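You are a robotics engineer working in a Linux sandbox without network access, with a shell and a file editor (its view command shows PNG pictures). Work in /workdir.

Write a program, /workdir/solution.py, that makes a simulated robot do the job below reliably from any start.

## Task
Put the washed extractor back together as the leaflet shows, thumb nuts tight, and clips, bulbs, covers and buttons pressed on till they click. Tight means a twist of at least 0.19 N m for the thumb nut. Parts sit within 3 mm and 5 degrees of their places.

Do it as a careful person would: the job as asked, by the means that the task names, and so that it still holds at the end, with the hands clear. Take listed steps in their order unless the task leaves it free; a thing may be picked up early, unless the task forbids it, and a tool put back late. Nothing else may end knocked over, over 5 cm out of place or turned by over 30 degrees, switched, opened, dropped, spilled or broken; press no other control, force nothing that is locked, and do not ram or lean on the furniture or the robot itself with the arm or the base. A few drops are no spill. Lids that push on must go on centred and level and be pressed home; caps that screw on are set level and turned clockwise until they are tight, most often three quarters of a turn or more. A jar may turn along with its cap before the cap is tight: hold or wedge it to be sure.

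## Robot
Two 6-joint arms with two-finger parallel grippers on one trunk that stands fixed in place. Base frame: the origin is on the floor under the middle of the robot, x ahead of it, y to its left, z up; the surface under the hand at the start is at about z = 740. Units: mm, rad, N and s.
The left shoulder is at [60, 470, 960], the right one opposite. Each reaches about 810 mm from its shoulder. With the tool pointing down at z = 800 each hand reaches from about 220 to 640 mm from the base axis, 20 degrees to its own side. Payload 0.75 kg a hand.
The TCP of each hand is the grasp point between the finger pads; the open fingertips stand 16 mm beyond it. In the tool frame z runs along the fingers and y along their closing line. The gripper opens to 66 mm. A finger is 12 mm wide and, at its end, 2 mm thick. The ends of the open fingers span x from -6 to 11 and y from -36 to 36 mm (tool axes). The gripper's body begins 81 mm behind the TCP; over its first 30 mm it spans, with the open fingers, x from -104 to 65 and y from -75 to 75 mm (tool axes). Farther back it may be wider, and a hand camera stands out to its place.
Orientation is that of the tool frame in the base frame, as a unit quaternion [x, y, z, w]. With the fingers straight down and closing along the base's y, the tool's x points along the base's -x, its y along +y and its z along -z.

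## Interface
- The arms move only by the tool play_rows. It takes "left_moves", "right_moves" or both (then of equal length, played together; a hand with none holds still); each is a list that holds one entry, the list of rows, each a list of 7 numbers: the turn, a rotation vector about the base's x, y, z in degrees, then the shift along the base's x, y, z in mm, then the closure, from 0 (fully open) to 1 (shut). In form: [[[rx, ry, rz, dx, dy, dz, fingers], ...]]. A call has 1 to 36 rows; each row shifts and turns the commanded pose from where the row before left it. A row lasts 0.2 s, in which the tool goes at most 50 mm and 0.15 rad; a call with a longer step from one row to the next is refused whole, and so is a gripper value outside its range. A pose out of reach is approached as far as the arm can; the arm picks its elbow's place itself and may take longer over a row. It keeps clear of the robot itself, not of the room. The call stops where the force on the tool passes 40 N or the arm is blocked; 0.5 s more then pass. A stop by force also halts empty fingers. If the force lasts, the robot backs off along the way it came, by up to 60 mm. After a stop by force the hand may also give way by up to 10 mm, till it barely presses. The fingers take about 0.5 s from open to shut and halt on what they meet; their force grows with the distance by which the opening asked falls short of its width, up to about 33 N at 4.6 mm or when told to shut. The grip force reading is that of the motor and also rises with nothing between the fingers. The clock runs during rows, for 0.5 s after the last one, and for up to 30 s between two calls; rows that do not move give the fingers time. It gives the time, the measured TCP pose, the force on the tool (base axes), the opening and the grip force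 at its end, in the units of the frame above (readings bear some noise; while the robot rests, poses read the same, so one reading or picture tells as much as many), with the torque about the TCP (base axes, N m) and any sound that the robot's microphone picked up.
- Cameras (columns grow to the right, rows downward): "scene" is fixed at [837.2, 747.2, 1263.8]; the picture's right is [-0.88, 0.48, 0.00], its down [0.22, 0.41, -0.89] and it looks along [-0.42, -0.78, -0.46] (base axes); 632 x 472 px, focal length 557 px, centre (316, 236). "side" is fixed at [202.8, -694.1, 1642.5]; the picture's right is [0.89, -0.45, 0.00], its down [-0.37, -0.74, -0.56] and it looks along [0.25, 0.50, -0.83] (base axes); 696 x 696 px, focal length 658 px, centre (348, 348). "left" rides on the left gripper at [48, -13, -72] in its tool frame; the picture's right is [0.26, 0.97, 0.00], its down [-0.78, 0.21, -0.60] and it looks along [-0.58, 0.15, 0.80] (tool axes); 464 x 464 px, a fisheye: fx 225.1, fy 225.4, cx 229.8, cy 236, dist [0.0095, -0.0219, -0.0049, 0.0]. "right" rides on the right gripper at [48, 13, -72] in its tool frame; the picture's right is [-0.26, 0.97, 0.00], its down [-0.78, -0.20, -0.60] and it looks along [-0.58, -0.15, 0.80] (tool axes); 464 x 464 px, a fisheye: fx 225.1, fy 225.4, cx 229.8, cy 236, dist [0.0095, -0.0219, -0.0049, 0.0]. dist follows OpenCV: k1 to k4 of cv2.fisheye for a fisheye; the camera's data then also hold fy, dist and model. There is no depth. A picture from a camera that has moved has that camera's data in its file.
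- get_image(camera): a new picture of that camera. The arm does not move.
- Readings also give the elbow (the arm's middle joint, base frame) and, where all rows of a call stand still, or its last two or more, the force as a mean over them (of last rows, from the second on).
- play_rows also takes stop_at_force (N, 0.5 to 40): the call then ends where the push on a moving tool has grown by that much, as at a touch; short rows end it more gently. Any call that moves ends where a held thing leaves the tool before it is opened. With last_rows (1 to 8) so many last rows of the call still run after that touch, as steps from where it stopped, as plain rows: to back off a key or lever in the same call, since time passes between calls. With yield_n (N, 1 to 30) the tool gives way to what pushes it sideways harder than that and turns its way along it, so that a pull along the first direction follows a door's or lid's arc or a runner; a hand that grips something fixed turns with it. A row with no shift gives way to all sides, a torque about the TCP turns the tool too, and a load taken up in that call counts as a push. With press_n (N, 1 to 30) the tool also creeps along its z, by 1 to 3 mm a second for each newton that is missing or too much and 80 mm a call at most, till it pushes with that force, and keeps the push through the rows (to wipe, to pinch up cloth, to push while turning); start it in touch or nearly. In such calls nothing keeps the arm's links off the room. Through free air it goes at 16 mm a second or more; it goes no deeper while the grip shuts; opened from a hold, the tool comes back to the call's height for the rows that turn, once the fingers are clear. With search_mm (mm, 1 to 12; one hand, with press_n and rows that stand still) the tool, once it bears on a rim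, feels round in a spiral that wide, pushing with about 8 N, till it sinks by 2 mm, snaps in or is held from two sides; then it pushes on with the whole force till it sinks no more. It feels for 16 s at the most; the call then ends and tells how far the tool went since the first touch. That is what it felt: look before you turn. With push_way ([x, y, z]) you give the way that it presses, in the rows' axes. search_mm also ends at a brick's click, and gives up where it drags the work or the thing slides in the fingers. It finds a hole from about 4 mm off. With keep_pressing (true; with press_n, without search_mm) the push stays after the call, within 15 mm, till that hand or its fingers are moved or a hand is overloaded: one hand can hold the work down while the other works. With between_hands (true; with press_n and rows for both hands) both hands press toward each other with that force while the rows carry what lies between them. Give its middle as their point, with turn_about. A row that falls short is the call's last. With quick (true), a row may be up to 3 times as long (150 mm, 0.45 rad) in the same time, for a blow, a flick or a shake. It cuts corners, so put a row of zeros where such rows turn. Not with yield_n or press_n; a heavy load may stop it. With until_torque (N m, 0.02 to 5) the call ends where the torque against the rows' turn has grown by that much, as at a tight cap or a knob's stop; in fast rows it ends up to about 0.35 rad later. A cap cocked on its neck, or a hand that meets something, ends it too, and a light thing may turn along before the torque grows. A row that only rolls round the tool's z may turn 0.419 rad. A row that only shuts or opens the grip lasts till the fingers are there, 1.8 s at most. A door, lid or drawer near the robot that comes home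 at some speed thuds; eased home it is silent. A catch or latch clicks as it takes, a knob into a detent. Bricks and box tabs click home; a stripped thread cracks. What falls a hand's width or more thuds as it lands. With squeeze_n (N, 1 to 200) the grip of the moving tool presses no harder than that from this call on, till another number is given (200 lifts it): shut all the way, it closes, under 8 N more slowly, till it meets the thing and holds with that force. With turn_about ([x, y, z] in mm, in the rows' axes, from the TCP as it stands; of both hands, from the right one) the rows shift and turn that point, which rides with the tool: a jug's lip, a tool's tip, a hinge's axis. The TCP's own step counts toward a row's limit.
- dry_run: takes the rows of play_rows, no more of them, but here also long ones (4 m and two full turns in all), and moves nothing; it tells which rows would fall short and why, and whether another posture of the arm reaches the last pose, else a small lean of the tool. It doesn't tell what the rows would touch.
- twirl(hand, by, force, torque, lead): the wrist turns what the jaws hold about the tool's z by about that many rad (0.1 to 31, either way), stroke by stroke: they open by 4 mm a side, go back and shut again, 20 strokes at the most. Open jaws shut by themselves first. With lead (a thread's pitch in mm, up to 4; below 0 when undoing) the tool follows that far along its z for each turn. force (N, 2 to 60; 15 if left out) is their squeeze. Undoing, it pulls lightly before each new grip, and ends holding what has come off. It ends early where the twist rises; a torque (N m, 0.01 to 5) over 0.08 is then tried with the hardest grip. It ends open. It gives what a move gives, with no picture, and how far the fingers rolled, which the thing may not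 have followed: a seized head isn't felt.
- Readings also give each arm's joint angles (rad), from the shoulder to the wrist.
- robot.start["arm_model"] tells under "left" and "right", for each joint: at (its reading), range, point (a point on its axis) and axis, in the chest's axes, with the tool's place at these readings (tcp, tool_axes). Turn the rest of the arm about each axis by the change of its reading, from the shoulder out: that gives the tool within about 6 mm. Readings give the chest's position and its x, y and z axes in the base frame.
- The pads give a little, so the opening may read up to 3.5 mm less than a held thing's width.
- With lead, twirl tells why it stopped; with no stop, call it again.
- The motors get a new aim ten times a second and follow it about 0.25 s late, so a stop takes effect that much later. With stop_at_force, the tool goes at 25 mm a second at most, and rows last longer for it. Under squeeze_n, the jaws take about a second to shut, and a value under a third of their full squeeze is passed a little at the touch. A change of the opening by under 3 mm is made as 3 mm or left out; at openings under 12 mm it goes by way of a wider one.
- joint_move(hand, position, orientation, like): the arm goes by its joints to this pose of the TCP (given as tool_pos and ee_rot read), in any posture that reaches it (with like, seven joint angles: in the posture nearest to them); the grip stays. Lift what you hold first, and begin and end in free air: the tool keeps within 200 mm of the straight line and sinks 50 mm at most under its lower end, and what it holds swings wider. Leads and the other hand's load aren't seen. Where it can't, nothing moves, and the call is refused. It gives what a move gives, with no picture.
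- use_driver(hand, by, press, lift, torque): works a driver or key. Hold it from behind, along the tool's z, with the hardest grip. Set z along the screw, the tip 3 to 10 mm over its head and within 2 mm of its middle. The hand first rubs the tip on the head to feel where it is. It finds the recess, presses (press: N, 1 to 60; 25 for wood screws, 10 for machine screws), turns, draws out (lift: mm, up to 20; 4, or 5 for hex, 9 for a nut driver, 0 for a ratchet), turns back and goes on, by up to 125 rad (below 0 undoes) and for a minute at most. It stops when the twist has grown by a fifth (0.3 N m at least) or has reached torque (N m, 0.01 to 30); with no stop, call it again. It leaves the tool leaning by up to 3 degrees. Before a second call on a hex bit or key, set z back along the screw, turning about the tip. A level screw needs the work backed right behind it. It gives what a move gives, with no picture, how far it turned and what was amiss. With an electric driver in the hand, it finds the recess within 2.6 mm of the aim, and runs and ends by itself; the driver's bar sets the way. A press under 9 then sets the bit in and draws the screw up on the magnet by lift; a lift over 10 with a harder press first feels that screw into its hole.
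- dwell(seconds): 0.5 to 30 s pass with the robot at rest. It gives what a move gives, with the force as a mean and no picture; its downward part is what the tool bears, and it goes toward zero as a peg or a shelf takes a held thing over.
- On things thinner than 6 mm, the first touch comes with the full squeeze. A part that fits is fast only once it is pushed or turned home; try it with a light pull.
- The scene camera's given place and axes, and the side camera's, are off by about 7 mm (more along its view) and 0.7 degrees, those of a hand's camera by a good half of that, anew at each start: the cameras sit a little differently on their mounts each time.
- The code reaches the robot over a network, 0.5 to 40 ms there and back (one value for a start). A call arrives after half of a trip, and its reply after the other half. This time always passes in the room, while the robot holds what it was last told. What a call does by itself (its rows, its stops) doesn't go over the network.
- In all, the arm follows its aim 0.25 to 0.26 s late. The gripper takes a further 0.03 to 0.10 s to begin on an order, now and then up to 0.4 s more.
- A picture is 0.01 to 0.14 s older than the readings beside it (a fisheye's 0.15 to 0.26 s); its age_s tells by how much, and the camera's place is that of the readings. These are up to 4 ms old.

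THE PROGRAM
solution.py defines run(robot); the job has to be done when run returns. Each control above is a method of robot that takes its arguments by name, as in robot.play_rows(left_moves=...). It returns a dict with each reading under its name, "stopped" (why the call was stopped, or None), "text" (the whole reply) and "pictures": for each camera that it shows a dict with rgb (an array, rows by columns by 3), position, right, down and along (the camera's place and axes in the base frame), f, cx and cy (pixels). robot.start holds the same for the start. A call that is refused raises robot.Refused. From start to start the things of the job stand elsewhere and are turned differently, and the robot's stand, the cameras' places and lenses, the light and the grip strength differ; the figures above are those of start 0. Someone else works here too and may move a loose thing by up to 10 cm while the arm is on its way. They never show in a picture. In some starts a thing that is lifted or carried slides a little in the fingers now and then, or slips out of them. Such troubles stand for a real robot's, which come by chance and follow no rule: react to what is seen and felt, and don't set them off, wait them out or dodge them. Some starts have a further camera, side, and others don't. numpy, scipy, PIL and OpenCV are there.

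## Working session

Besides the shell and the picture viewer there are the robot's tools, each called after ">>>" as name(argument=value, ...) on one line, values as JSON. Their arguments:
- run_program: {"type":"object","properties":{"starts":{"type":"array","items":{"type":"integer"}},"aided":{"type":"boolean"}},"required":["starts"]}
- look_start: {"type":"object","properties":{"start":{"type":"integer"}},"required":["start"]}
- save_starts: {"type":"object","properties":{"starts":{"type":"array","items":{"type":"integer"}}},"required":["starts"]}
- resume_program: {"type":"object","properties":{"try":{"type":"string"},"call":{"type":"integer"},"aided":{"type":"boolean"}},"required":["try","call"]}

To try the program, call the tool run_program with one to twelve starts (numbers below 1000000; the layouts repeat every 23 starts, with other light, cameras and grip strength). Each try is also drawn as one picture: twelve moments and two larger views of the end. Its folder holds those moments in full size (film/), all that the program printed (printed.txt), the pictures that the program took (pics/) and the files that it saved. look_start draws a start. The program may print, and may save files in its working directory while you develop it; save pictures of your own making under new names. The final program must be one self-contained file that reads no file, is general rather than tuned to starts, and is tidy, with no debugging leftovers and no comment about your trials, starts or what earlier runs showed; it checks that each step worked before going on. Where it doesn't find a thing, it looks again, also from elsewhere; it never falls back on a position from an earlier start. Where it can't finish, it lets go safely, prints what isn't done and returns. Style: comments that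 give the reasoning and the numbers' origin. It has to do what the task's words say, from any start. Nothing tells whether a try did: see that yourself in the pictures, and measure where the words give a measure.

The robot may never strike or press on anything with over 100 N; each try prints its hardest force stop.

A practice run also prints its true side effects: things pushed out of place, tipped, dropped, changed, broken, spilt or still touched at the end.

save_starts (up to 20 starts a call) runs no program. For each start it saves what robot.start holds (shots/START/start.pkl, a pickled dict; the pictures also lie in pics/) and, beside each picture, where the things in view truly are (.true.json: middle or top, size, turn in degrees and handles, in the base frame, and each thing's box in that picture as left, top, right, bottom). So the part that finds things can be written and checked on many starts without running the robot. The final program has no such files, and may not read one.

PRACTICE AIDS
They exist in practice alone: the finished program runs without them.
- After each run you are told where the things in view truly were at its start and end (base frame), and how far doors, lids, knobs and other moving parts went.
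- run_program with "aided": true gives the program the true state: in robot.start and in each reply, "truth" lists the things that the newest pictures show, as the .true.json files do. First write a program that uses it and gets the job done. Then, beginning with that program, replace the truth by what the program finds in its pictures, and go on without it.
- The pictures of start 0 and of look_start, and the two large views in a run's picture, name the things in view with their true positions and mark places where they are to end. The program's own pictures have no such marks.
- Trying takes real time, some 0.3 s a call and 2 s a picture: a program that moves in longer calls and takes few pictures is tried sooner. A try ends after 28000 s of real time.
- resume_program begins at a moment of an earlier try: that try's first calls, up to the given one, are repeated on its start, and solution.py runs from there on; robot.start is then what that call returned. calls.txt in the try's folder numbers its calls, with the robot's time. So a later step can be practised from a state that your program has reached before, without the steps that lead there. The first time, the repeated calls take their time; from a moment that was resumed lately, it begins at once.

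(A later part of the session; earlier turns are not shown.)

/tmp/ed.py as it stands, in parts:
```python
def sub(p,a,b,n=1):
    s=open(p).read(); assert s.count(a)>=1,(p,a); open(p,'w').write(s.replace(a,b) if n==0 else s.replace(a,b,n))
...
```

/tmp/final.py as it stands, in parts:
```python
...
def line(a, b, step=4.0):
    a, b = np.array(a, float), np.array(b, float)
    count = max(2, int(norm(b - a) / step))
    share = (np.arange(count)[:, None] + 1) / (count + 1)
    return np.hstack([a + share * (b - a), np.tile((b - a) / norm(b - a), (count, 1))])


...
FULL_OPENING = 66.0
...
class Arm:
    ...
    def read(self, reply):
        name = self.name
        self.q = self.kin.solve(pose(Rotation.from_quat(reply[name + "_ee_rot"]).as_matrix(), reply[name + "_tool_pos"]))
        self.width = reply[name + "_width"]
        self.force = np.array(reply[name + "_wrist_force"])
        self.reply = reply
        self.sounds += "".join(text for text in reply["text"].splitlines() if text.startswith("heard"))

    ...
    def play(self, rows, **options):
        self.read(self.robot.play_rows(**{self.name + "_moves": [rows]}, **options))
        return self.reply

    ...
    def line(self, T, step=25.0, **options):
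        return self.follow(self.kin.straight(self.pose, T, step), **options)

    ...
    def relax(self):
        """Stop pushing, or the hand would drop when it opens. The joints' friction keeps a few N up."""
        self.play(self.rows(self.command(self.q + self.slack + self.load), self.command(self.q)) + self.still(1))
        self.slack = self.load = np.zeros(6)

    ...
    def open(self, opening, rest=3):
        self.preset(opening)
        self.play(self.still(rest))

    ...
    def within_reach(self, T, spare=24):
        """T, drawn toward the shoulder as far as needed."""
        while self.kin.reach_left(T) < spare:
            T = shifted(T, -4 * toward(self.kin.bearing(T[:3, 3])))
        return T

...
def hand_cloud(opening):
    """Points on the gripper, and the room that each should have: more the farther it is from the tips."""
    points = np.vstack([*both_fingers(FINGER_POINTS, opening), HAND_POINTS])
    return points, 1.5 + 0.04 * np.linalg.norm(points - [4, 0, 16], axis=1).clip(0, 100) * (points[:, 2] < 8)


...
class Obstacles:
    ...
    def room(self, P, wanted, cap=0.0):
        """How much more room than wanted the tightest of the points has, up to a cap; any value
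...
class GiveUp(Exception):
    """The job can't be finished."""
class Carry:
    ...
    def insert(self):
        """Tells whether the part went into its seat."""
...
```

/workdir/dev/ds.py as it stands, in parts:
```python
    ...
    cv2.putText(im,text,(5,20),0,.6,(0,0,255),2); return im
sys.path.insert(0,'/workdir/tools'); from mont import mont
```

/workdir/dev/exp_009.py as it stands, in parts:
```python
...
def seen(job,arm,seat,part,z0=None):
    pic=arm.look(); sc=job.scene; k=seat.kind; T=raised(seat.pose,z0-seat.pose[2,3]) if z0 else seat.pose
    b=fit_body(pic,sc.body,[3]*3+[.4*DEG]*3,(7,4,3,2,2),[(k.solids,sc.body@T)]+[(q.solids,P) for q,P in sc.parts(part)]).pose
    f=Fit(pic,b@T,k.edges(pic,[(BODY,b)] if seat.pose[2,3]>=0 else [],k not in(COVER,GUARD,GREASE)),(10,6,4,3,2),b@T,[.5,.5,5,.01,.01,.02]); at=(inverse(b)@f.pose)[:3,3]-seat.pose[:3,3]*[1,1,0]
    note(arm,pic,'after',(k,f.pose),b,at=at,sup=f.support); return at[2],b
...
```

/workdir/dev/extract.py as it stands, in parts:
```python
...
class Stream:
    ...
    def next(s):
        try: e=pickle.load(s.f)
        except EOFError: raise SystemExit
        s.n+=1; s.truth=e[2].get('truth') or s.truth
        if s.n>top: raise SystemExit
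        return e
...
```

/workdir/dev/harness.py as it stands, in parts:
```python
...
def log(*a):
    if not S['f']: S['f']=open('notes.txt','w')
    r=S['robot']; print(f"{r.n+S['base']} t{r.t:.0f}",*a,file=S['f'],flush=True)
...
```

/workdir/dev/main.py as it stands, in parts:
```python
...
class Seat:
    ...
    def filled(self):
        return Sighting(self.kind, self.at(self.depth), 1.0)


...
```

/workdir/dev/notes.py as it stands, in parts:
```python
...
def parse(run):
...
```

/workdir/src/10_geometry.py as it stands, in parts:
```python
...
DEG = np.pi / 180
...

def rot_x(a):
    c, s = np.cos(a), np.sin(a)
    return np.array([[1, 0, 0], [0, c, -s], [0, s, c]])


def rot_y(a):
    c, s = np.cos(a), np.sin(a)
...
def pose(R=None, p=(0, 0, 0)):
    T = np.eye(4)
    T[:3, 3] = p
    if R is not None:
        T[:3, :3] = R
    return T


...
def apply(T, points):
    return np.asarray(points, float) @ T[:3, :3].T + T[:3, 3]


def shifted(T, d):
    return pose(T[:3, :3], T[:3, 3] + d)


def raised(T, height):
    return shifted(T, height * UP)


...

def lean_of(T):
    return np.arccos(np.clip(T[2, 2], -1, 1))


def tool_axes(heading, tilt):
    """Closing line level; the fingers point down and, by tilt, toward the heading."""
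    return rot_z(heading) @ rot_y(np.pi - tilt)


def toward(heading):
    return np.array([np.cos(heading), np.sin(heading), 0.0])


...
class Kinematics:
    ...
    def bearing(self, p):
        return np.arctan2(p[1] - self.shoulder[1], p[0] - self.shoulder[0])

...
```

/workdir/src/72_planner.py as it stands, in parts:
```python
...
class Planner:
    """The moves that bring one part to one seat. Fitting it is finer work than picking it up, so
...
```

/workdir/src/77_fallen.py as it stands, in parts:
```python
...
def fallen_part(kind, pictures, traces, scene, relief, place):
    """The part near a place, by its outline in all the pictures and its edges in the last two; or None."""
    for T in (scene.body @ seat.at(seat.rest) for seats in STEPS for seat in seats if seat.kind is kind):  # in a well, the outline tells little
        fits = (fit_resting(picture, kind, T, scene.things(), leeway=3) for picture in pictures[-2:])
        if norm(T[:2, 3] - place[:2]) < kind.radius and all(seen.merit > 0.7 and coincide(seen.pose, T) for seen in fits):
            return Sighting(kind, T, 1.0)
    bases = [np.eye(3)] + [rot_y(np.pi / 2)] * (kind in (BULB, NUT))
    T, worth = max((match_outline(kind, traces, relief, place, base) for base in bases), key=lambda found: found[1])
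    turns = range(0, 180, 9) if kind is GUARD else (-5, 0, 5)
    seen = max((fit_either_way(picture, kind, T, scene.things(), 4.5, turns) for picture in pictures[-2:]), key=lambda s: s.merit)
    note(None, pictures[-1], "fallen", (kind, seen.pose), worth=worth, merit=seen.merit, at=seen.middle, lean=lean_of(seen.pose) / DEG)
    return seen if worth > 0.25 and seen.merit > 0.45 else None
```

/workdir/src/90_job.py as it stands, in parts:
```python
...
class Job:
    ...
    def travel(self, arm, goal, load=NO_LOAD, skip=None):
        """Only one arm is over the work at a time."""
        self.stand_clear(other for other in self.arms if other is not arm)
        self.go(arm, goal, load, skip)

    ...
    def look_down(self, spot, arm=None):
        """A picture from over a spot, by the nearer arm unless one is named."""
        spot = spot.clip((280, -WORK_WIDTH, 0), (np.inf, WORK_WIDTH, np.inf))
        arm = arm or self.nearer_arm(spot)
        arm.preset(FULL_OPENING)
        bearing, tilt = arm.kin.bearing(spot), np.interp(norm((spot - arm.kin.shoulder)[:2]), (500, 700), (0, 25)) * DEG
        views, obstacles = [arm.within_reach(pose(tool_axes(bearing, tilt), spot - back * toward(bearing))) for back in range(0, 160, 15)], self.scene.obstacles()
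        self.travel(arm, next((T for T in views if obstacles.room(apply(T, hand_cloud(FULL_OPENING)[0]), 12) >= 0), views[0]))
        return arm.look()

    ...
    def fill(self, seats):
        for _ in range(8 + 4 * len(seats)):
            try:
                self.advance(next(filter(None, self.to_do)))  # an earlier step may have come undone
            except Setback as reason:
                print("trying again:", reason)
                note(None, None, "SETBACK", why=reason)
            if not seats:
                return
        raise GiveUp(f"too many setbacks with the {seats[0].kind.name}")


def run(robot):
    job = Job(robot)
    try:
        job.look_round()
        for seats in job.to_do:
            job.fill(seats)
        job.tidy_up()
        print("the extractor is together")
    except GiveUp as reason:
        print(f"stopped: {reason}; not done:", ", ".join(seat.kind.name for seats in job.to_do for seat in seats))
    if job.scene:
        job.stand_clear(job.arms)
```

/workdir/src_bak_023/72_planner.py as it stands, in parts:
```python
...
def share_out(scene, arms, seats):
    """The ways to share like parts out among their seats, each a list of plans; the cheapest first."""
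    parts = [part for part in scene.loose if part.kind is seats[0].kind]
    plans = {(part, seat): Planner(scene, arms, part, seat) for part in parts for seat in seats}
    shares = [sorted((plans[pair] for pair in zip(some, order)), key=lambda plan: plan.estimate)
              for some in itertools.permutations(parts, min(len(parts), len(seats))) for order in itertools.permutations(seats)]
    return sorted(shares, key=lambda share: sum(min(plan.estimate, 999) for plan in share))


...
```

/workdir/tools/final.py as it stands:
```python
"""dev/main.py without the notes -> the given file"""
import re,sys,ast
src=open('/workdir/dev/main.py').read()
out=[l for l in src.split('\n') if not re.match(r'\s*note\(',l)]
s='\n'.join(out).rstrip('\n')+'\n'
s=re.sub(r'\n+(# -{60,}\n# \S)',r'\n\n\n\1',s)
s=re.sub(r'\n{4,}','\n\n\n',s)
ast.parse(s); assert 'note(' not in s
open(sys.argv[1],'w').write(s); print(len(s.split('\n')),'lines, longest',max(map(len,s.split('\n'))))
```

```bash
cd /workdir && cat src/60_survey.py src/65_scene.py; sed -n 110,210p src/70_plan.py; cat src/75_steps.py; cat tools/build.sh
```

```text
# ----------------------------------------------------------------------------------------------
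# The first look round
# ----------------------------------------------------------------------------------------------

def locate_body(arms, robot):
    """A first pose of the body, good to a few centimetres."""
    pictures = [arm.develop(Picture(robot.start["pictures"][arm.name]), 20) for arm in arms]
    fits = [search_body(p, body_guesses(p)) for p in pictures]
    for arm in arms:
        arm.park()
    elsewhere = [(arm, y) for y in (60, 260) for arm in arms]
    while not any(fit.support > 0.6 and fit.count > 150 for fit in fits):
        if not elsewhere:
            return None
        arm, y = elsewhere.pop(0)
        arm.swing(pose(tool_axes(0, 15 * DEG), (400, arm.side * y, 1000)))
        picture = arm.develop(arm.look(), 20)
        fits = [search_body(picture, body_guesses(picture))]
        arm.park()
    best = max(fits, key=lambda fit: fit.support ** 3 * fit.count).pose
    return pose(rot_z(yaw_of(best)), [*best[:2, 3], TABLE + BODY_HEIGHT])


def survey_poses(arm, body):
    """In along the near part of the arm's side, round the body with the wrist turned every way
    (which tells the joints' offsets apart), and to and fro over the middle and the far part."""
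    side, z = arm.side, TABLE + 180
    near = [pose(tool_axes(side * heading * DEG, 0), (390, side * y, z)) for y, heading in ((570, 0), (380, -15), (190, 15), (20, -20))]
    aim, over = body[:3, 3] + [-10, side * 50, 0], []
    for turn, tilt, height in ((85, 12, 120), (40, 35, 110), (0, -8, 150), (-40, 35, 110), (-85, 12, 120)):
        heading = arm.kin.bearing(aim) + side * turn * DEG
        over.append(pose(tool_axes(heading, tilt * DEG), aim + height * (UP - 0.7 * np.tan(tilt * DEG) * toward(heading))))
    spots = [(body[0, 3] + 100, side * body[1, 3] + 70, 26), (520, 230, 12), (510, 410, 10), (510, 590, 10), (650, 540, 28), (640, 330, 28)]
    far = [pose(tool_axes(arm.kin.bearing((x, side * y)), tilt * DEG), (x, side * y, z)) for x, y, tilt in spots]
    return [arm.within_reach(T) for T in near + over + far]


def body_views(pictures, body, rough):
    """The body's pose in the camera for each picture that shows much of it from near by."""
    views = []
    for arm, picture in pictures:
        if arm.develop(picture).sees(apply(body, TOP_EDGES[:, :3])).sum() < 200 or norm(gap(picture.pose, body)[:3]) > 400:
            continue
        guesses = [body]
        if rough:
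            guesses += [T for T in body_guesses(picture) if norm(gap(T, body) * [1, 1, 1, 300, 300, 300]) < 150]
        fit = search_body(picture, guesses)
        if fit.support > 0.75 and fit.count > 150:
            views.append((arm, picture, inverse(picture.pose) @ fit.pose))
    return views


def survey(arms, body):
    """Pictures of the whole table; they also calibrate the arms. Gives them and the body's pose."""
    pictures, fingers = [], {}
    for arm in arms:
        own = []
        for T in survey_poses(arm, body):
            arm.swing(T)
            own.append(arm.look())
        arm.park()
        fingers[arm] = arm.fit_fingers(own)
        arm.mount = inverse(fingers[arm].pose) @ arm.given_mount
        pictures += [(arm, picture) for picture in own]
    for rough in (True, False):
        views = body_views(pictures, body, rough)
        body = calibrate(arms, views, fingers, body)
    for arm in arms:
        arm.cast = colour_cast([picture for owner, picture, _ in views if owner is arm], body)
    return [arm.develop(picture) for arm, picture in pictures], body


# ----------------------------------------------------------------------------------------------
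# What stands where
# ----------------------------------------------------------------------------------------------

LEAFLET = [Box(40, 200, 0, 308, x=40)]  # leaning back by 26 degrees, with its prop behind it
TRAY = Box(173, 118, 0, 14, corner=10)
TRAY_HOLLOW = Box(170, 115, 0, 99, corner=7)
STAND = [Cylinder(14, 0, 9)]  # each tray has one, fixed near the rim that faces the body
HOLES = ([Cylinder(54.4, -36, 99, *FAN), Box(31.8, 18.9, -18, 99, *POCKET)]
         + [Box(half, 57, depth, 99, *well) for well in WELLS for half, depth in ((36, -33), (42, -7))])
FITTINGS = ([Cylinder(3, 0, 14, *p) for p in STUDS] + [Cylinder(3, 0, 11, *p) for p in (*PEGS, *DISCS.values())]
            + [Cylinder(r, 0, h, *p) for p in SOCKETS for r, h in ((10.5, 9), (17.5, 4))])


def find_leaflet(pictures, body):
    """Its foot is a light line against its own shadow, some way behind the body."""
    x, y, yaw = (a.reshape(-1, 1, 1) for a in np.meshgrid(np.arange(150, 330, 4), np.arange(-80, 81, 40), np.arange(-24, 25, 2) * DEG))
    back = np.concatenate([np.cos(yaw), np.sin(yaw), 0 * yaw], 2)
    foot = np.concatenate([body[0, 3] + x, body[1, 3] + y, TABLE + 0 * x], 2)
    P = (foot + np.linspace(-195, 195, 14)[:, None] * np.cross(UP, back)).reshape(-1, 3)
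    step, total, count = 4 * np.repeat(back[:, 0], 14, 0), np.zeros(len(P)), np.zeros(len(P))
    for picture in pictures:
        if norm(picture.pose[:2, 3] - body[:2, 3]) < 250:
            pale, shown = np.log(picture.pale() + 15), picture.sees(P, [(BODY, body)])
            behind, before = (picture.sample(pale, picture.pixels(P + s * step)) for s in (1, -1))
            total, count = total + shown * np.clip(behind - before, -0.2, 0.2), count + shown
    best = (total / (count + 1)).reshape(-1, 14).sum(1).argmax()
    return pose(rot_z(yaw[best, 0, 0]) @ rot_y(26 * DEG), foot[best, 0])


def fit_tray(pictures, guess, things):
    """The mean of its poses in the pictures taken over it, each weighed by what it tells."""
    information, pull = np.eye(6), np.zeros(6)
    for picture in pictures:
        if norm(picture.pose[:2, 3] - guess[:2, 3]) < 250:
            E = outline([TRAY], [], apply(inverse(guess), picture.pose[:3, 3]))
            edges = [(E[picture.unhidden(apply(guess, E[:, :3]), things)], TEAL)]
            fit = Fit(picture, guess, lambda T: edges, (12, 8, 5, 3, 2), guess, [10, 10, 1.5, 0.3 * DEG, 0.3 * DEG, 3 * DEG])
            if fit.support > 0.6:
                information, pull = information + fit.information, pull + fit.information @ gap(guess, fit.pose)
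    return guess @ small(np.linalg.solve(information, pull) * [1, 1, 0, 0, 0, 1])


class Ground:
    """The table seen from above, each spot from the picture that shows it best: the trays, the
    small stands on them, and where it is flat."""
    STEP = 4.0

    def __init__(self, pictures, things):
        self.grid = level_grid((180, -760), (860, 760), TABLE + TRAY_FLOOR, self.STEP)
        P = self.grid.reshape(-1, 3)
        blur, colour = np.full(len(P), np.inf), np.zeros((len(P), 3), np.float32)
        for picture in pictures:
            d = picture.pose[:3, 3] - P
            own = (d * d).sum(1) / d[:, 2]
            better = np.flatnonzero(own < blur)
            better = better[picture.sees(P[better], things)]
            blur[better], colour[better] = own[better], picture.sample(picture.raw, picture.pixels(P[better])) / picture.cast
        red, green, blue = cv2.split(cv2.blur(colour.reshape(self.grid.shape), (2, 2)) + 1)
        teal = (green > 1.11 * red) & (np.abs(blue / green - 1.03) < 0.1) & (green > 60)
        grey = (np.abs(red / green - 1) < 0.06) & (np.abs(blue / green - 1) < 0.09) & (green > 60)
        self.trays = []
        for border in cv2.findContours(cv2.morphologyEx(teal.astype(np.uint8), cv2.MORPH_OPEN, np.ones((2, 2))), cv2.RETR_EXTERNAL, cv2.CHAIN_APPROX_SIMPLE)[0]:
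            middle, size, turn = cv2.minAreaRect(border)
            if np.all(np.abs(np.sort(size)[::-1] * self.STEP / 2 - TRAY.half) < 30):
                guess = pose(rot_z((turn + 90 * (size[0] < size[1])) * DEG), [*(P[0, :2] + np.array(middle) * self.STEP), TABLE])
                self.trays.append(fit_tray(pictures, guess, things))
        corners = np.vstack([apply(T, TRAY.rim(0)[:, :3]) for T in self.trays] or [P])
        covered = (grey | teal)[np.abs(self.grid[:, 0, 1]) < 450].mean(0) > 0.5
        # The room's floor can be grey too, but the trays stand at most 35 mm from the table's edge.
        self.front = max(self.grid[0, np.argmax(covered), 0], corners[:, 0].min() - 35)
        on_table = (P[:, 0] > self.front + 10) & (P[:, 1] > corners[:, 1].min()) & (P[:, 1] < corners[:, 1].max())
        floor = np.where(grey.ravel() & on_table, TABLE, np.nan)
        for T in self.trays:
            off = TRAY.beside(apply(inverse(T), P))
            floor[off < 8] = np.nan
            floor[off < -8] = TABLE + TRAY_FLOOR
        self.floor = floor.reshape(teal.shape)
        self.stands = [apply(T, (-49 * np.sign(T[0, 0]), -88 * np.sign(T[0, 0] * T[1, 3]), TRAY_FLOOR)) for T in self.trays]

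    def floor_at(self, P):
        column, row = np.round((P[:, :2] - self.grid[0, 0, :2]) / self.STEP).astype(int).T
        return self.floor[row.clip(0, self.floor.shape[0] - 1), column.clip(0, self.floor.shape[1] - 1)]


def look_at_all(picture, kinds, things):
    """Sightings in the middle of a picture, their merits lowered where they are far or seen aslant."""
    eye, ray = picture.pose[:3, 3], picture.pose[:3, :3] @ picture.ray((232, 140))
    sightings = detect(picture, kinds, eye + ray * (TABLE - eye[2]) / min(ray[2], -0.6), 260, things)
    for sighting in sightings:
        d = eye - sighting.middle
        sighting.merit *= min(1, 300 / norm(d)) * min(1, 1.2 * d[2] / norm(d))
    return sightings


def overlap(a, b):
    """Whether two sightings claim the same room."""
    big, little = sorted((a, b), key=lambda s: -s.kind.radius)
    inner = apply(inverse(big.pose), little.middle[None])
    return distance(big.kind.solids[:1], inner * [1, 1, 0] + big.kind.solids[0].high * UP)[0] < 0.6 * little.kind.radius


def pool(sightings, wanted, known=()):
    """The likeliest parts, so many of each kind. A sighting gains by others that agree with it."""
    def worth(sighting):
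        same = sorted((s.merit for s in sightings if s.kind is sighting.kind and norm(s.middle - sighting.middle) < 7), reverse=True)
        return sighting.merit + 0.15 * sum(same[:3]) + 0.15 * (sighting.kind.radius > 40)

    found = []
    for sighting in sorted((s for s in sightings if s.merit > 0.4), key=worth, reverse=True):
        if sum(s.kind is sighting.kind for s in found) < wanted.get(sighting.kind, 0) and not any(overlap(sighting, s) for s in (*found, *known)):
            found.append(sighting)
    return found


        least = min(cap, 3 * (columns[2] - TABLE - wanted).min() + 2)
        low, high = self.low - wanted.max() - cap, self.high + wanted.max() + cap
        for i in np.flatnonzero(((low < columns.max(1)) & (high > columns.min(1))).all(1)):
            near = ((columns > low[i, :, None]) & (columns < high[i, :, None])).all(0)
            if least >= 0 and near.any():
                solids, hollows, back = self.things[i]
                inside = apply(back, P[near])
                d = distance(solids, inside)
                least = min(least, ((np.maximum(d, -distance(hollows, inside)) if hollows else d) - wanted[near]).min())
        return least


@functools.cache
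def bounds(solids):
    """The corners of a box round some solids."""
    P = np.vstack([s.rim(z)[:, :3] for s in solids for z in (s.low, s.high)])
    return np.array(list(itertools.product(*zip(P.min(0), P.max(0)))))


def strain(arm, tools):
    """What each of a stack of tool poses costs by the arm's posture, also 25 mm higher, and by what
    went wrong near it; infinite if it can't be taken."""
    spare = np.minimum(arm.kin.spare(tools), arm.kin.spare(pose(p=25 * UP) @ tools))
    q, tilt = arm.kin.solve(tools).T / DEG, tilt_of(tools)
    grazing = np.maximum(0, tilt - 27) + 2 * np.maximum(0, tilt - 40)  # the camera then sees the work nearly edge on
    roll = np.degrees(np.arcsin(abs(tools[..., 2, 1])))  # on a part that leans
    cramped = 0.1 * np.maximum(0, q[2] - 120) * np.maximum(0, abs(q[3]) - 60)  # a folded arm with its hand to the side nears the trunk
    cost = (abs(tilt) + roll + grazing + cramped + 0.6 * np.maximum(0, 40 - spare) + 6 * np.maximum(0, 10 - spare) + 0.04 * abs(q[5])
            + 0.05 * abs(q[3]) + 0.5 * np.maximum(0, 28 - q[4]))
    for failed in arm.failed:
        cost += 60 * (np.linalg.norm((tools - failed) * [64, 64, 64, 1], axis=(1, 2)) < 35)  # 35 mm or 22 degrees
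    return np.where(spare < 0, np.inf, cost)


def tightness(obstacles, grip):
    """What a grip costs by what stands round it and over it, and the opening to come and go with."""
    width = grip.width / np.cos(grip.askew) + 14 * abs(np.tan(grip.askew))
    for play, share, cost in ((14, 1.0, 0), (8, 0.4, 60)):  # with a poorer margin where it has to be
        opening = min(FULL_OPENING, round(width + play))
        points, wanted = hand_cloud(opening)
        least = obstacles.room(apply(grip.tool, points), share * wanted, 8)
        if least >= 0:
            least = obstacles.room(apply(raised(grip.tool, 30), points), share * wanted, least)
        if least >= 0:
            return cost + 3 * (8 - least), opening
    return np.inf, None


class Options:
    """An arm's grips on a part at one pose, by key. The costly check for room is made on demand."""

    def __init__(self, arm, kind, T, obstacles, picking=False, lifts=(0,), weight=1.0):
        self.obstacles, self.by_key, self.checked = obstacles, {}, {}
        if is_lying(T):
            grips, T = lying_grips(kind, picking), pose(rot_z(np.arctan2(T[1, 2], T[0, 2])), T[:3, 3])
        else:
            grips = standing_grips(kind, lifts)
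        tools = T @ np.array([grip.tool for grip in grips])
        for grip, tool, cost in zip(grips, tools, strain(arm, tools)):
            if cost < np.inf:
                self.by_key.setdefault(grip.key, []).append(dataclasses.replace(grip, tool=tool, cost=weight * (grip.cost + cost)))
        self.rank()

    def rank(self):
        for some in self.by_key.values():
            some.sort(key=lambda grip: grip.cost)
        self.bound = {key: some[0].cost for key, some in self.by_key.items()}

    def best(self, key):
        if key not in self.checked:
            best = None
            for grip in self.by_key[key]:
                if best and grip.cost >= best.cost:
                    break
                more, grip.opening = tightness(self.obstacles, grip)
                grip.cost += more
                best = cheapest([best, grip]) if grip.opening else best
            self.checked[key] = best
        return self.checked[key]

    def easiest(self):
        best = None
        for key in sorted(self.bound, key=self.bound.get):
            if not best or self.bound[key] < best.cost:
                best = cheapest([best, self.best(key)])
        return best


def cheapest(things):
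    return min(filter(None, things), key=lambda thing: thing.cost, default=None)


def cost_of(thing):
    return thing.cost if thing else np.inf


def easiest(options):
    """The cost of the easiest of all arms' grips."""
    return cost_of(cheapest(own.easiest() for own in options.values()))


# ----------------------------------------------------------------------------------------------
# The leaflet's steps
# ----------------------------------------------------------------------------------------------

class Seat:
    """Where a part belongs in the body's frame, and the heights of its foot: it meets what guides
    it at `mouth`, its own weight takes it down to `rest`, and it ends at `depth`. A part that is
    well guided may be let go higher by one of the `lifts`."""

    def __init__(self, kind, place, mouth, rest, depth=None, lifts=(0,)):
        self.kind, self.place, self.mouth, self.rest, self.lifts = kind, np.array(place), mouth, rest, lifts
        self.depth = rest if depth is None else depth
        self.slop = max(2.5, 0.25 * (mouth - rest))  # from so much higher it can only drop home

    def at(self, z):
        return pose(p=(*self.place, z))

    def filled(self):
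        return Sighting(self.kind, self.at(self.depth), 1.0)


GUARD_SEAT = Seat(GUARD, FAN, 14, 0)
STEPS = [[Seat(IMPELLER, FAN, 0, -36, lifts=(0, 8, 16))],
         [Seat(NUT, FAN, -6, -12.5, -18.5)],
         [GUARD_SEAT],
         [Seat(NUT, stud, 14, 9, 3) for stud in STUDS],
         [Seat(CHARCOAL, well, 0, -32.5, lifts=(0, 10, 20)) for well in WELLS],
         [Seat(GREASE, well, 0, -7) for well in WELLS],
         [Seat(CLIP, peg, 11, 1, 0) for peg in PEGS],
         [Seat(BULB, socket, 9, 1, 0) for socket in SOCKETS],
         [Seat(COVER, socket, 6, 1, 0) for socket in SOCKETS],
         [Seat(CUP, POCKET, 0, -18)],
         *([Seat(BUTTONS[colour], disc, 11, 1, 0)] for colour, disc in DISCS.items())]
CLICKING = (CLIP, BULB, COVER, *BUTTONS.values())


#!/bin/bash
cd /workdir; cat src/*.py > dev/main.py; python3 -c "import sys; sys.path.insert(0,'dev'); import main"
```

```bash
cd /workdir && cat > tools/unused.py <<'EOF'
"""unused names, attributes, locals and arguments of a file"""
import ast,sys,collections
tree=ast.parse(open(sys.argv[1]).read())
loads=collections.Counter(n.id for n in ast.walk(tree) if isinstance(n,ast.Name) and isinstance(n.ctx,ast.Load))
attrs=collections.Counter(n.attr for n in ast.walk(tree) if isinstance(n,ast.Attribute) and isinstance(n.ctx,ast.Load))
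for n in tree.body:
    names=[n.name] if isinstance(n,(ast.FunctionDef,ast.ClassDef)) else [x.id for x in ast.walk(n) if isinstance(x,ast.Name) and isinstance(x.ctx,ast.Store)] if isinstance(n,ast.Assign) else [(a.asname or a.name) for a in n.names] if isinstance(n,(ast.Import,ast.ImportFrom)) else []
    for m in names:
        if not loads[m] and m!='_': print('top',n.lineno,m)
    if isinstance(n,ast.ClassDef):
        for f in n.body:
            if isinstance(f,ast.FunctionDef) and not attrs[f.name] and not f.name.startswith('__'): print('method',f.lineno,f.name)
for n in ast.walk(tree):
    if isinstance(n,ast.Attribute) and isinstance(n.ctx,ast.Store) and not attrs[n.attr]: print('attr',n.lineno,n.attr)
    if isinstance(n,ast.FunctionDef):
        l={x.id for x in ast.walk(n) if isinstance(x,ast.Name) and isinstance(x.ctx,ast.Load)}
        for x in ast.walk(n):
            if isinstance(x,ast.Name) and isinstance(x.ctx,ast.Store) and x.id not in l and x.id!='_': print('local',x.lineno,n.name,x.id)
        for a in n.args.args:
            if a.arg not in l and a.arg!='self': print('arg',n.lineno,n.name,a.arg)
EOF
python3 tools/final.py /tmp/final.py && python3 tools/unused.py /tmp/final.py; awk 'length>150' /tmp/final.py | wc -l; awk 'length>140' /tmp/final.py | wc -l;  awk 'length>120' /tmp/final.py | wc -l; grep -n -i -E "trial|start [0-9]|run [0-9]|earlier run|debug|TODO|print\(" /tmp/final.py | cut -c1-150; cat /tmp/fakeall.txt | cut -c1-150
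```

```text
2695 lines, longest 201
top 21 rot_x
top 101 lean_of
17
33
115
1578:def footprint(kind):
1634:                P = apply(T, footprint(kind))
1682:        trial = copy.copy(scene)
1683:        trial.loose, trial.fitted = [p for p in scene.loose if p is not first.part], scene.fitted + [first.seat.filled()]
1684:        return min(cost_of(first.move), 999) + min(cost_of(Planner(trial, arms, second.part, second.seat).move), 999)
1701:    trial = copy.copy(scene)
1702:    trial.loose = [p for p in scene.loose if p.kind is seats[0].kind or p.kind.radius > 25]
1703:    chosen = choose(trial, arms, seats)
1706:        needed = np.vstack([apply(move.goal, footprint(part.kind))] + [apply(g.tool, hand_cloud(g.opening)[0]) for g in (move.pick, move.place)])
1707:        blockers = [p for p in scene.loose if p not in trial.loose and distance(p.kind.solids, apply(inverse(p.pose), needed)).min() < 10]
1752:    def burden(trial):
1754:        return sum(min((Planner(trial, arms, plan.part, plan.seat) if plan.part in trial.loose else plan).estimate, 500) * (1 + (plan.kind is NUT
1762:        poses, trial = lane(scene.body, shift), copy.copy(scene)
1764:        trial.body, trial.loose = shifted(scene.body, length * toward(heading)), [p for p in scene.loose if p not in blockers]
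1768:            cost += burden(trial)
1949:    points = (np.vstack([footprint(kind), kind.rims[kind.rims[:, 2] > 0, :3][::4]]) * [0.94, 0.94, 1] - kind.height / 2 * UP) @ base.T
2668:                print("trying again:", reason)
2677:                print("trying again:", reason)
2690:        print("the extractor is together")
2692:        print(f"stopped: {reason}; not done:", ", ".join(seat.kind.name for seats in job.to_do for seat in seats))
```

```bash
cd /workdir && which black yapf autopep8 ruff 2>/dev/null; awk 'length>130 {print NR": "$0}' /tmp/final.py | cut -c1-215
```

```text
182:         return np.where((14 < q[4]) & (q[4] < 118) & (abs(q[3]) < 115) & (abs(q[5]) < 167) & (q[2] < 170), self.reach_left(T), -1.0)
465:             trust, pull, x = np.clip((slope - 2.5) / 10, 0, 1), np.r_[gap(self.pose, prior), 0], np.zeros(7)  # grain stays under 2.5
544:         return Fit(picture, T, lambda T: [(TOP_EDGES[picture.unhidden(apply(T, TOP_EDGES[:, :3]), things)], pale)], reaches, guess, spread, bleed=0.28)
550:             best = max(best, fit(best.pose @ pose(p=-band * np.sign(eye[axis]) * np.eye(3)[axis]), (3, 2, 2)), key=lambda f: f.support)
653:     return Kind(name + " button", [Cylinder(10, 0, 18)], [(circle(0, 0, 18, 10), None)], circle(0, 0, 18, 4), colour, tone, contrast)
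657: SPOKES = np.vstack([line(rot_z(a) @ (20, side, 3), rot_z(a) @ (50, side, 3)) for a in np.arange(8) * 45 * DEG for side in (-1.3, 1.3)])
658: IMPELLER = Kind("impeller", [Cylinder(50, 0, 28)], [(np.vstack([circle(0, 0, 28, 41, 5), circle(0, 0, 18, 11), circle(0, 0, 18, 3.2)]), None)],
661:              [(np.vstack([circle(0, 0, 20, 10)] + [circle(*e, 3, 3.4) for e in EARS]), None)], circle(0, 0, 20, 5), (101, 100, 99), REDDISH, 0.12, np.pi)
662: CHARCOAL = Kind("charcoal filter", [Box(34, 55, 0, 8), Box(4, 19.5, 8, 23)], [(rectangle(0, 0, 8, 29.3, 50.5), MESH)], rectangle(0, 0, 8, 22, 42), (97, 98, 105), DARK, 0.7, np.pi)
663: GREASE = Kind("grease filter", [Box(40, 55, 0, 5), Box(4, 22, 5, 22)], [(rectangle(0, 0, 5, 34.7, 49.9), MESH)], rectangle(0, 0, 5, 26, 42), (97, 99, 104), GREYISH, 0.15, np.pi)
665:            [(hole(Box(27.4, 14.1, 0, 0, corner=2.5).rim(31.8)), LIGHT)], rectangle(0, 0, 30, 27, 14), (150, 100, 50), YELLOWISH, 0.6, np.pi)
666: NUT = Kind("thumb nut", [Cylinder(12.4, 3.5, 15), Cylinder(7.5, 0, 3.5)], [(hole(circle(0, 0, 15, 3.15)), LIGHT), (circle(0, 0, 15, 12.4), None)], circle(0, 0, 15, 7.5), (134, 112, 54), YELLOWISH, 0.6)
668: BULB = Kind("bulb", [Cylinder(8.1, 9.4, 24.3), Cylinder(6.7, 24.3, 26.6), Cylinder(5.2, 26.6, 28.8)], [(circle(0, 0, 28.8, 5), None)],
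670: COVER = Kind("lamp cover", [Cylinder(21.5, 0, 35)], [(circle(0, 0, 35, 21.5), None)], circle(0, 0, 35, 12), (96, 100, 104), LIGHT, 0.25)
674: COUNTS = {IMPELLER: 1, GUARD: 1, CHARCOAL: 2, GREASE: 2, CUP: 1, NUT: 3, CLIP: 2, BULB: 2, COVER: 2, **{b: 1 for b in BUTTONS.values()}}
772:         return Fit(picture, T, edges, (4, 3, 2) if span else (7, 4, 3, 2), T, [10, 10, rise, tip, tip, (20 if spins else 0.1) * DEG], doubt=0.3)
777:     return Sighting(kind, best.pose, kind.clearness(picture, edges, best) * min(1, leeway * kind.likeness(picture, best.pose, things)) * min(1, 1.3 * in_view))
799:         return GUARD.edges(picture, things, False)(S) + [(SPOKES[picture.unhidden(apply(S, SPOKES[:, :3]), [(GUARD.solids[1:2], S), *things])], None)]
805:     return gap(T, GUARD.locate(picture, edges, spins, spread_out(3, 1, *T[:3, :2].T), fit, lambda S: 0.1 * abs(gap(T, S)[5])).pose)[5]
814:         picture = picture.without([apply(body, rectangle(*well, z, half, 57.15)[:, :3]) for well in WELLS for z, half in ((0, 42), (-7, 36))])
849:             out += [fit_resting(picture, kind, T, things, off, turns) for T, off, turns in guesses if kind.likeness(picture, T, things) > 0.05]
993:             slack = np.where(np.abs(goal - q) > 0.05 * DEG, np.sign(goal - q) * np.maximum(band, slack * np.sign(goal - q)), 0.6 * slack)
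1004:         self.slack = np.where(stuck, np.clip(slack + q - self.q, -2 * band - 0.2 * DEG, 2 * band + 0.2 * DEG), np.clip(slack, -band, band))
1035:             near = norm((apply(T, point) - apply(self.pose, point)) * [1, 1, 0.5]) < within and norm(gap(self.pose, T)[3:]) < 1.5 * DEG
1049:             self.play(self.rows(self.command(self.q + self.bend(self.q, -0.9 * self.force)), self.command(self.q)) + self.still(1))
1136:     near = [pose(tool_axes(side * heading * DEG, 0), (390, side * y, z)) for y, heading in ((570, 0), (380, -15), (190, 15), (20, -20))]
1141:     spots = [(body[0, 3] + 100, side * body[1, 3] + 70, 26), (520, 230, 12), (510, 410, 10), (510, 590, 10), (650, 540, 28), (640, 330, 28)]
1197:     x, y, yaw = (a.reshape(-1, 1, 1) for a in np.meshgrid(np.arange(150, 330, 4), np.arange(-80, 81, 40), np.arange(-24, 25, 2) * DEG))
1243:         for border in cv2.findContours(cv2.morphologyEx(teal.astype(np.uint8), cv2.MORPH_OPEN, np.ones((2, 2))), cv2.RETR_EXTERNAL, cv2.CHAIN_APPROX_SIMPLE)[0]:
1286:         same = sorted((s.merit for s in sightings if s.kind is sighting.kind and norm(s.middle - sighting.middle) < 7), reverse=True)
1291:         if sum(s.kind is sighting.kind for s in found) < wanted.get(sighting.kind, 0) and not any(overlap(sighting, s) for s in (*found, *known)):
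1308:     (IMPELLER, 7, 22), (GUARD, 8, 22), (CHARCOAL, 12, TAB), (GREASE, 10, {90: 8, 270: 8, 0: 44, 180: 44}), (CUP, 22, {0: 33, 180: 33}),
1372:             out.append(Grip((tilt, heading % 180) if kind.period else tilt, raised(grasp(kind, heading, tilt), lift), width, 12 * ends + lift, lift=lift))
1388:             out += [grip((tilt, heading + 90), heading + 90, tilt, kind.height / 2, kind.height, askew)] if abs(askew) < 20 else []
1389:         out += [grip(key, 180 * (key < 0), key - 90 * np.sign(key), along, 2 * kind.radius, askew) for key in STEEP if abs(askew) < 20]
1431:     cramped = 0.1 * np.maximum(0, q[2] - 120) * np.maximum(0, abs(q[3]) - 60)  # a folded arm with its hand to the side nears the trunk
1432:     cost = (abs(tilt) + roll + grazing + cramped + 0.6 * np.maximum(0, 40 - spare) + 6 * np.maximum(0, 10 - spare) + 0.04 * abs(q[5])
1465:                 self.by_key.setdefault(grip.key, []).append(dataclasses.replace(grip, tool=tool, cost=weight * (grip.cost + cost)))
1537:         return np.where(off > 2, self.ground.floor_at(P), np.where((off < -2) & (distance(OPENINGS, own) > 1), self.body[2, 3], np.nan))
1555:         return Obstacles([(BODY, HOLES, self.body), (FITTINGS, [], self.body), (LEAFLET, [], self.leaflet), (ROBOT_BASE, [], pose())]
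1556:                          + [([TRAY], [TRAY_HOLLOW], T) for T in self.ground.trays] + [(STAND, [], pose(p=spot)) for spot in self.ground.stands]
1600:             self.estimate = min(self.estimate, *(cost_of(self.picks[arm].easiest()) + cost_of(self.places[arm].easiest()) for arm in arms))
1617:         givers, takers = ([arm for arm in self.arms if cost_of(options[arm].easiest()) < easiest(options) + 60] for options in (self.picks, self.places))
1627:         far = far + 2e4 * np.hypot(*(spots - self.goal[:3, 3])[:, :2].T) + 3e6 * np.maximum(scene.ground.front + 50 - spots[:, 0], 0)
1644:             return cost_of(self.match(there, self.options_at(upright), upright)) + max(2 * self.DETOUR, easiest(self.places) + self.DETOUR)
1672:     plans, count = {(part, seat): Planner(scene, arms, part, seat) for part in parts for seat in seats}, min(len(parts), len(seats))
1675:     return sorted(shares, key=lambda share: (any(plan.seat is plan.part.misfit for plan in share), sum(min(plan.estimate, 999) for plan in share)))
1687:     if seats[0].kind.radius > 40 and len(shares[0]) > 1:  # places to set a filter down are few, and the other one's well is among them
1694:     seat = min((seat for seats in STEPS for seat in seats if seat.kind is part.kind), key=lambda seat: norm(apply(scene.body, (*seat.place, 0)) - part.middle))
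1706:         needed = np.vstack([apply(move.goal, footprint(part.kind))] + [apply(g.tool, hand_cloud(g.opening)[0]) for g in (move.pick, move.place)])
1707:         blockers = [p for p in scene.loose if p not in trial.loose and distance(p.kind.solids, apply(inverse(p.pose), needed)).min() < 10]
1709:             aside = put_aside(scene, arms, blocker, [([Cylinder(70, -99, 99)], T) for T in (part.pose, move.goal, move.pick.tool @ pose(p=-100 * UP))])
1725:             grip.cost = max(grip.cost, *strain(arm, np.array(lane(grip.tool, shift)))) + 1.5 * max(0, lever - 450) + 50 * sideways ** 2
1740:         now, *later = (distance(BODY, apply(inverse(T) @ part.pose, part.kind.rims[:, :3])).min() for T in (body, *lane(body, shift)))
1750:     hard = [plan for plan in plans if max(easiest(plan.picks), easiest(plan.places)) > 115]  # at the very end of the reach, or hemmed in
1754:         return sum(min((Planner(trial, arms, plan.part, plan.seat) if plan.part in trial.loose else plan).estimate, 500) * (1 + (plan.kind is NUT)) for plan in hard)
1800:     return cheapest(sweep for arm in arms for tilt in (Sweep.PLUMB, *TILTS) if tilt > 0 for sweep in sweeps(arm, tilt, ends, obstacles))
1844: PATCHES = {GREASE: ([Box(35.5, 50.5, 3, 5)], GREASE.solids[1:]), GUARD: (GUARD.solids[:1] + GUARD.solids[2:], GUARD.solids[1:2]), BULB: (BULB.toned, BULB.plain)}
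1855:         light, (disc, wider) = np.log(picture.raw.mean(2, dtype=np.float32) + 15), (cv2.getStructuringElement(cv2.MORPH_ELLIPSE, (n, n)) for n in (size, size + 4))
1870:     return [(marks, scene.body), *stands] + [(other.solids, T) for other, T in scene.parts() if other.tone is kind.tone or other in RIPPLED.get(kind, ())]
1886:             fall = np.min([np.where(np.less(*ends), ends[0], np.inf) for ends in (passage(s, own, 0 * own - back[:3, 2]) for s in solids)], 0)
1916:         on_table = (P[:, 0] > scene.ground.front - 25) & (relief.at(P) < TABLE + 100) & picture.unhidden(P + 3 * rays[counts], [(LEAFLET, scene.leaflet)])
1927:         count, labels = cv2.connectedComponents(cv2.morphologyEx((self.votes > 0.3).astype(np.uint8), cv2.MORPH_OPEN, np.ones((size, size))))
1949:     points = (np.vstack([footprint(kind), kind.rims[kind.rims[:, 2] > 0, :3][::4]]) * [0.94, 0.94, 1] - kind.height / 2 * UP) @ base.T
1983:     for T in (scene.body @ seat.at(seat.rest) for seats in STEPS for seat in seats if seat.kind is kind):  # in a well, the outline tells little
2022:         seen = fit_either_way(picture, self.kind, part.pose, things, span, range(-20, 21, 10) if is_lying(part.pose) else range(-10, 11, 5))
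2025:             near = [s for s in detect(picture, [self.kind], part.middle, 160, things) if s.merit > 0.45 and not any(overlap(s, p) for p in others)]
2134:             tool = raised(tool, apply(goal, self.kind.rims[:, :3])[:, 2].min() - apply(tool @ self.hold, self.kind.rims[:, :3])[:, 2].min())
2266:         fit = Fit(picture, guess, kind.edges(picture, things, kind not in PALE), (6, 4, 3, 2), guess, [play, play, 4, 0.01, 0.01, 0.02], doubt=0.3)
2456:         for guesses in (lambda: [scene.body], lambda: [pose(T[:3, :3], [*T[:2, 3], scene.body[2, 3]]) for T in body_guesses(picture)]):
2472:         views, obstacles = [arm.within_reach(pose(tool_axes(bearing, tilt), spot - back * toward(bearing))) for back in range(0, 160, 15)], self.scene.obstacles()
2496:         spots = sorted(level_grid((330, -WORK_WIDTH), (640, WORK_WIDTH + 1), TABLE + 160, 140).reshape(-1, 3), key=lambda p: norm((p - centre)[:2]))
2521:                 part = fallen_part(kind, pictures, [first] + [Traces(p, kind, scene, relief) for p in pictures], scene, relief, place)
2533:             if part.kind is kind and coincide(home, aligned(kind, part.pose, home)):  # it has fallen into place, or come loose there
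2567:         step, seat = next((k, seat) for k, seats in enumerate(STEPS) for seat in seats if seat.kind is kind and norm(seat.place - place) < 1)
2578:             if attempt == 3 and clicks and twins and self.take_out(part, seat, twins[0]):  # parts that look alike needn't fit alike
```

```bash
cd /workdir && cat /tmp/fakeall.txt | cut -c1-150; cat > tools/wrap.py <<'EOF'
"""wrap long lines without changing the program"""
import ast,io,tokenize
LIMIT=120
BEFORE={'for':0,'if':1.5,'else':1,'or':1,'and':1.5,'+':2.2,'-':2.6,'&':2.2,'*':3.4,'<':3.5,'>':3.5}
def once(src,skip):
    lines=src.split('\n')
    row=next((i+1 for i,l in enumerate(lines) if len(l)>LIMIT and l not in skip),None)
    if not row: return None
    text=lines[row-1]; stack=[]; cands=[]; prev=None; first=None; lam=[]; fstr=0; infor=[]
    for t in tokenize.generate_tokens(io.StringIO(src).readline):
        if t.start[0]>row: break
        if t.type==tokenize.NEWLINE: first=None; infor=[]; continue
        if t.type in (tokenize.INDENT,tokenize.DEDENT,tokenize.NL): continue
        if t.type==tokenize.COMMENT:
            if t.start[0]==row and text[:t.start[1]].strip():
                body=t.string[2:]; at=first[0]-1; ind=' '*first[1]
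                lines[row-1]=text[:t.start[1]].rstrip(); lines.insert(at,ind+'# '+body[0].upper()+body[1:]+'.')
                return '\n'.join(lines)
            continue
        first=first or t.start
        name=tokenize.tok_name[t.type]
        if name=='FSTRING_END': fstr-=1
        if t.start[0]==row and prev and prev.end[0]==row and not fstr and t.start[1]>prev.end[1]:
            w=None
            if prev.string==',' and not lam and len(stack) not in infor: w=0.8
            elif t.string in BEFORE and prev.string not in (',','=','return','in','(') and not (t.string=='if' and t.start==first): w=BEFORE[t.string]
            if w is not None: cands.append((w,t.start[1],list(stack)))
        if name=='FSTRING_START': fstr+=1
        if t.type==tokenize.OP and t.string in '([{': stack.append(t.end)
        elif t.type==tokenize.OP and t.string in ')]}': stack.pop()
        elif t.string=='lambda': lam.append(1)
        elif t.string==':' and lam: lam.pop()
        elif t.string=='for': infor.append(len(stack))
        elif t.string=='in' and infor and infor[-1]==len(stack): infor.pop()
        prev=t
    span=None
    for n in ast.walk(ast.parse(src)):
        e=getattr(n,'test',None) if isinstance(n,(ast.If,ast.While)) else n.iter if isinstance(n,ast.For) else n.value if isinstance(n,(ast.Assign,ast.AugAssign,ast.Return)) else None
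        if e is not None and n.lineno==row==e.end_lineno: span=(e.col_offset,e.end_col_offset,isinstance(n,(ast.If,ast.While,ast.For)))
    best=None
    for w,col,st in cands:
        if st: ind=st[-1][1]; head,tail=text[:col].rstrip(),text[col:]
        elif span and span[0]<col<span[1]:
            ind=span[0]+1; head,tail=text[:span[0]]+'('+text[span[0]:col].rstrip(),text[col:span[1]]+')'+text[span[1]:]
        else: continue
        if span and span[2] and ind==first[1]+4: ind+=4
        if len(head)>LIMIT: continue
        cost=w+2.0*len(st)+(ind+len(tail)>LIMIT)*(3+(ind+len(tail)-LIMIT)/8)+0.02*abs(len(head)-0.5*(len(text)+ind)-12)+0.03*max(0,ind-50)
        if best is None or cost<best[0]: best=cost,head,' '*ind+tail
    if not best: skip.add(text); return src
    lines[row-1:row]=best[1:]
    return '\n'.join(lines)
def wrap(src):
    before,skip=ast.dump(ast.parse(src)),set()
    while (new:=once(src,skip)) is not None: src=new
    assert ast.dump(ast.parse(src))==before
    for l in skip: print('LEFT',l)
    return src
EOF
cat > /tmp/e2.py <<'EOF'
import sys,re; sys.path.insert(0,'/workdir/tools')
from ed import sub
open('src/05_head.py','w').write('''"""Put the washed extractor together as its leaflet shows.

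The hand cameras survey the table; the same pictures tell by how much the arms' readings are off.
Then, in the leaflet's order, each part is picked up, stood up or handed on by way of the table if
need be, and sighted in the fingers together with its seat. Push fits are pressed till they click,
nuts are turned down till they are tight, and each step is checked before the next. A part that
has been moved or has slipped out is looked for anew. If far seats are out of reach, the extractor
is pulled nearer for the while and slid back at the end.

Units are mm, N and radians, unless a name or a comment says degrees.
"""

''')
sub('src/10_geometry.py','''def rot_x(a):
    c, s = np.cos(a), np.sin(a)
    return np.array([[1, 0, 0], [0, c, -s], [0, s, c]])


''','')
sub('src/10_geometry.py','''def lean_of(T):
    return np.arccos(np.clip(T[2, 2], -1, 1))


''','')
sub('src/77_fallen.py',', lean=lean_of(seen.pose) / DEG)',', lean=np.degrees(np.arccos(np.clip(seen.pose[2, 2], -1, 1))))')
s=open('src/72_planner.py').read(); open('src/72_planner.py','w').write(re.sub(r'\btrial\b','supposed',s))
sub('src/77_fallen.py','''        light, (disc, wider) = np.log(picture.raw.mean(2, dtype=np.float32) + 15), (cv2''','''        light = np.log(picture.raw.mean(2, dtype=np.float32) + 15)
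        disc, wider = (cv2''')
sub('src/90_job.py','''        views, obstacles = [arm.within_reach(pose(tool_axes(bearing, tilt), spot - back * toward(bearing))) for back in range(0, 160, 15)], self.scene.obstacles()
        self.travel(arm, next((T for T in views if obstacles.room(apply(T, hand_cloud(FULL_OPENING)[0]), 12) >= 0), views[0]))
''','''        views = [arm.within_reach(pose(tool_axes(bearing, tilt), spot - back * toward(bearing))) for back in range(0, 160, 15)]
        obstacles, hand = self.scene.obstacles(), hand_cloud(FULL_OPENING)[0]
        self.travel(arm, next((T for T in views if obstacles.room(apply(T, hand), 12) >= 0), views[0]))
''')
sub('src/90_job.py','''        bearing, tilt = arm.kin.bearing(spot), np.interp(''','''        bearing = arm.kin.bearing(spot)
        tilt = np.interp(''')
sub('src/72_planner.py','''    plans, count = {(part, seat): Planner(scene, arms, part, seat) for part in parts for seat in seats}, min(len(parts), len(seats))
''','''    plans = {(part, seat): Planner(scene, arms, part, seat) for part in parts for seat in seats}
    count = min(len(parts), len(seats))
''')
sub('src/72_planner.py','''        supposed.loose, supposed.fitted = [p for p in scene.loose if p is not first.part], scene.fitted + [first.seat.filled()]
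''','''        supposed.loose = [p for p in scene.loose if p is not first.part]
        supposed.fitted = scene.fitted + [first.seat.filled()]
''')
sub('src/72_planner.py','''        supposed.body, supposed.loose = shifted(scene.body, length * toward(heading)), [p for p in scene.loose if p not in blockers]
''','''        supposed.body = shifted(scene.body, length * toward(heading))
        supposed.loose = [p for p in scene.loose if p not in blockers]
''')
sub('src/65_scene.py','''        for border in cv2.findContours(cv2.morphologyEx(teal.astype(np.uint8), cv2.MORPH_OPEN, np.ones((2, 2))), cv2.RETR_EXTERNAL, cv2.CHAIN_APPROX_SIMPLE)[0]:
''','''        patches = cv2.morphologyEx(teal.astype(np.uint8), cv2.MORPH_OPEN, np.ones((2, 2)))
        for border in cv2.findContours(patches, cv2.RETR_EXTERNAL, cv2.CHAIN_APPROX_SIMPLE)[0]:
''')
sub('src/90_job.py','''        raise GiveUp(f"too many setbacks with the {seats[0].kind.name}")

''','''        raise GiveUp(f"too many setbacks with the {seats[0].kind.name}")

    def empty_hands(self):
        """Put down on the spot what a hand still holds. The stop is set over the joints' friction."""
        for arm in self.arms:
            if arm.closure == 1 and arm.width > 3:
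                arm.play([[0, 0, 0, 0, 0, -7, 1]] * 36, stop_at_force=18)
                arm.relax()
                arm.open(arm.width + 12)
                arm.line(raised(arm.pose, 35))

''')
sub('src/90_job.py','''    except GiveUp as reason:
        print(f"stopped: {reason}; not done:", ", ".join(seat.kind.name for seats in job.to_do for seat in seats))
''','''    except (GiveUp, robot.Refused) as reason:
        left = [seat.kind.name for seats in job.to_do for seat in seats] or ["sliding the extractor back"]
        print(f"stopped: {reason}; not done:", ", ".join(left))
        job.empty_hands()
''')
sub('tools/final.py',"ast.parse(s); assert","sys.path.insert(0,'/workdir/tools'); from wrap import wrap; s=wrap(s)\nast.parse(s); assert")
EOF
pgrep -f dev/fake.py | wc -l
```

```text
2
```

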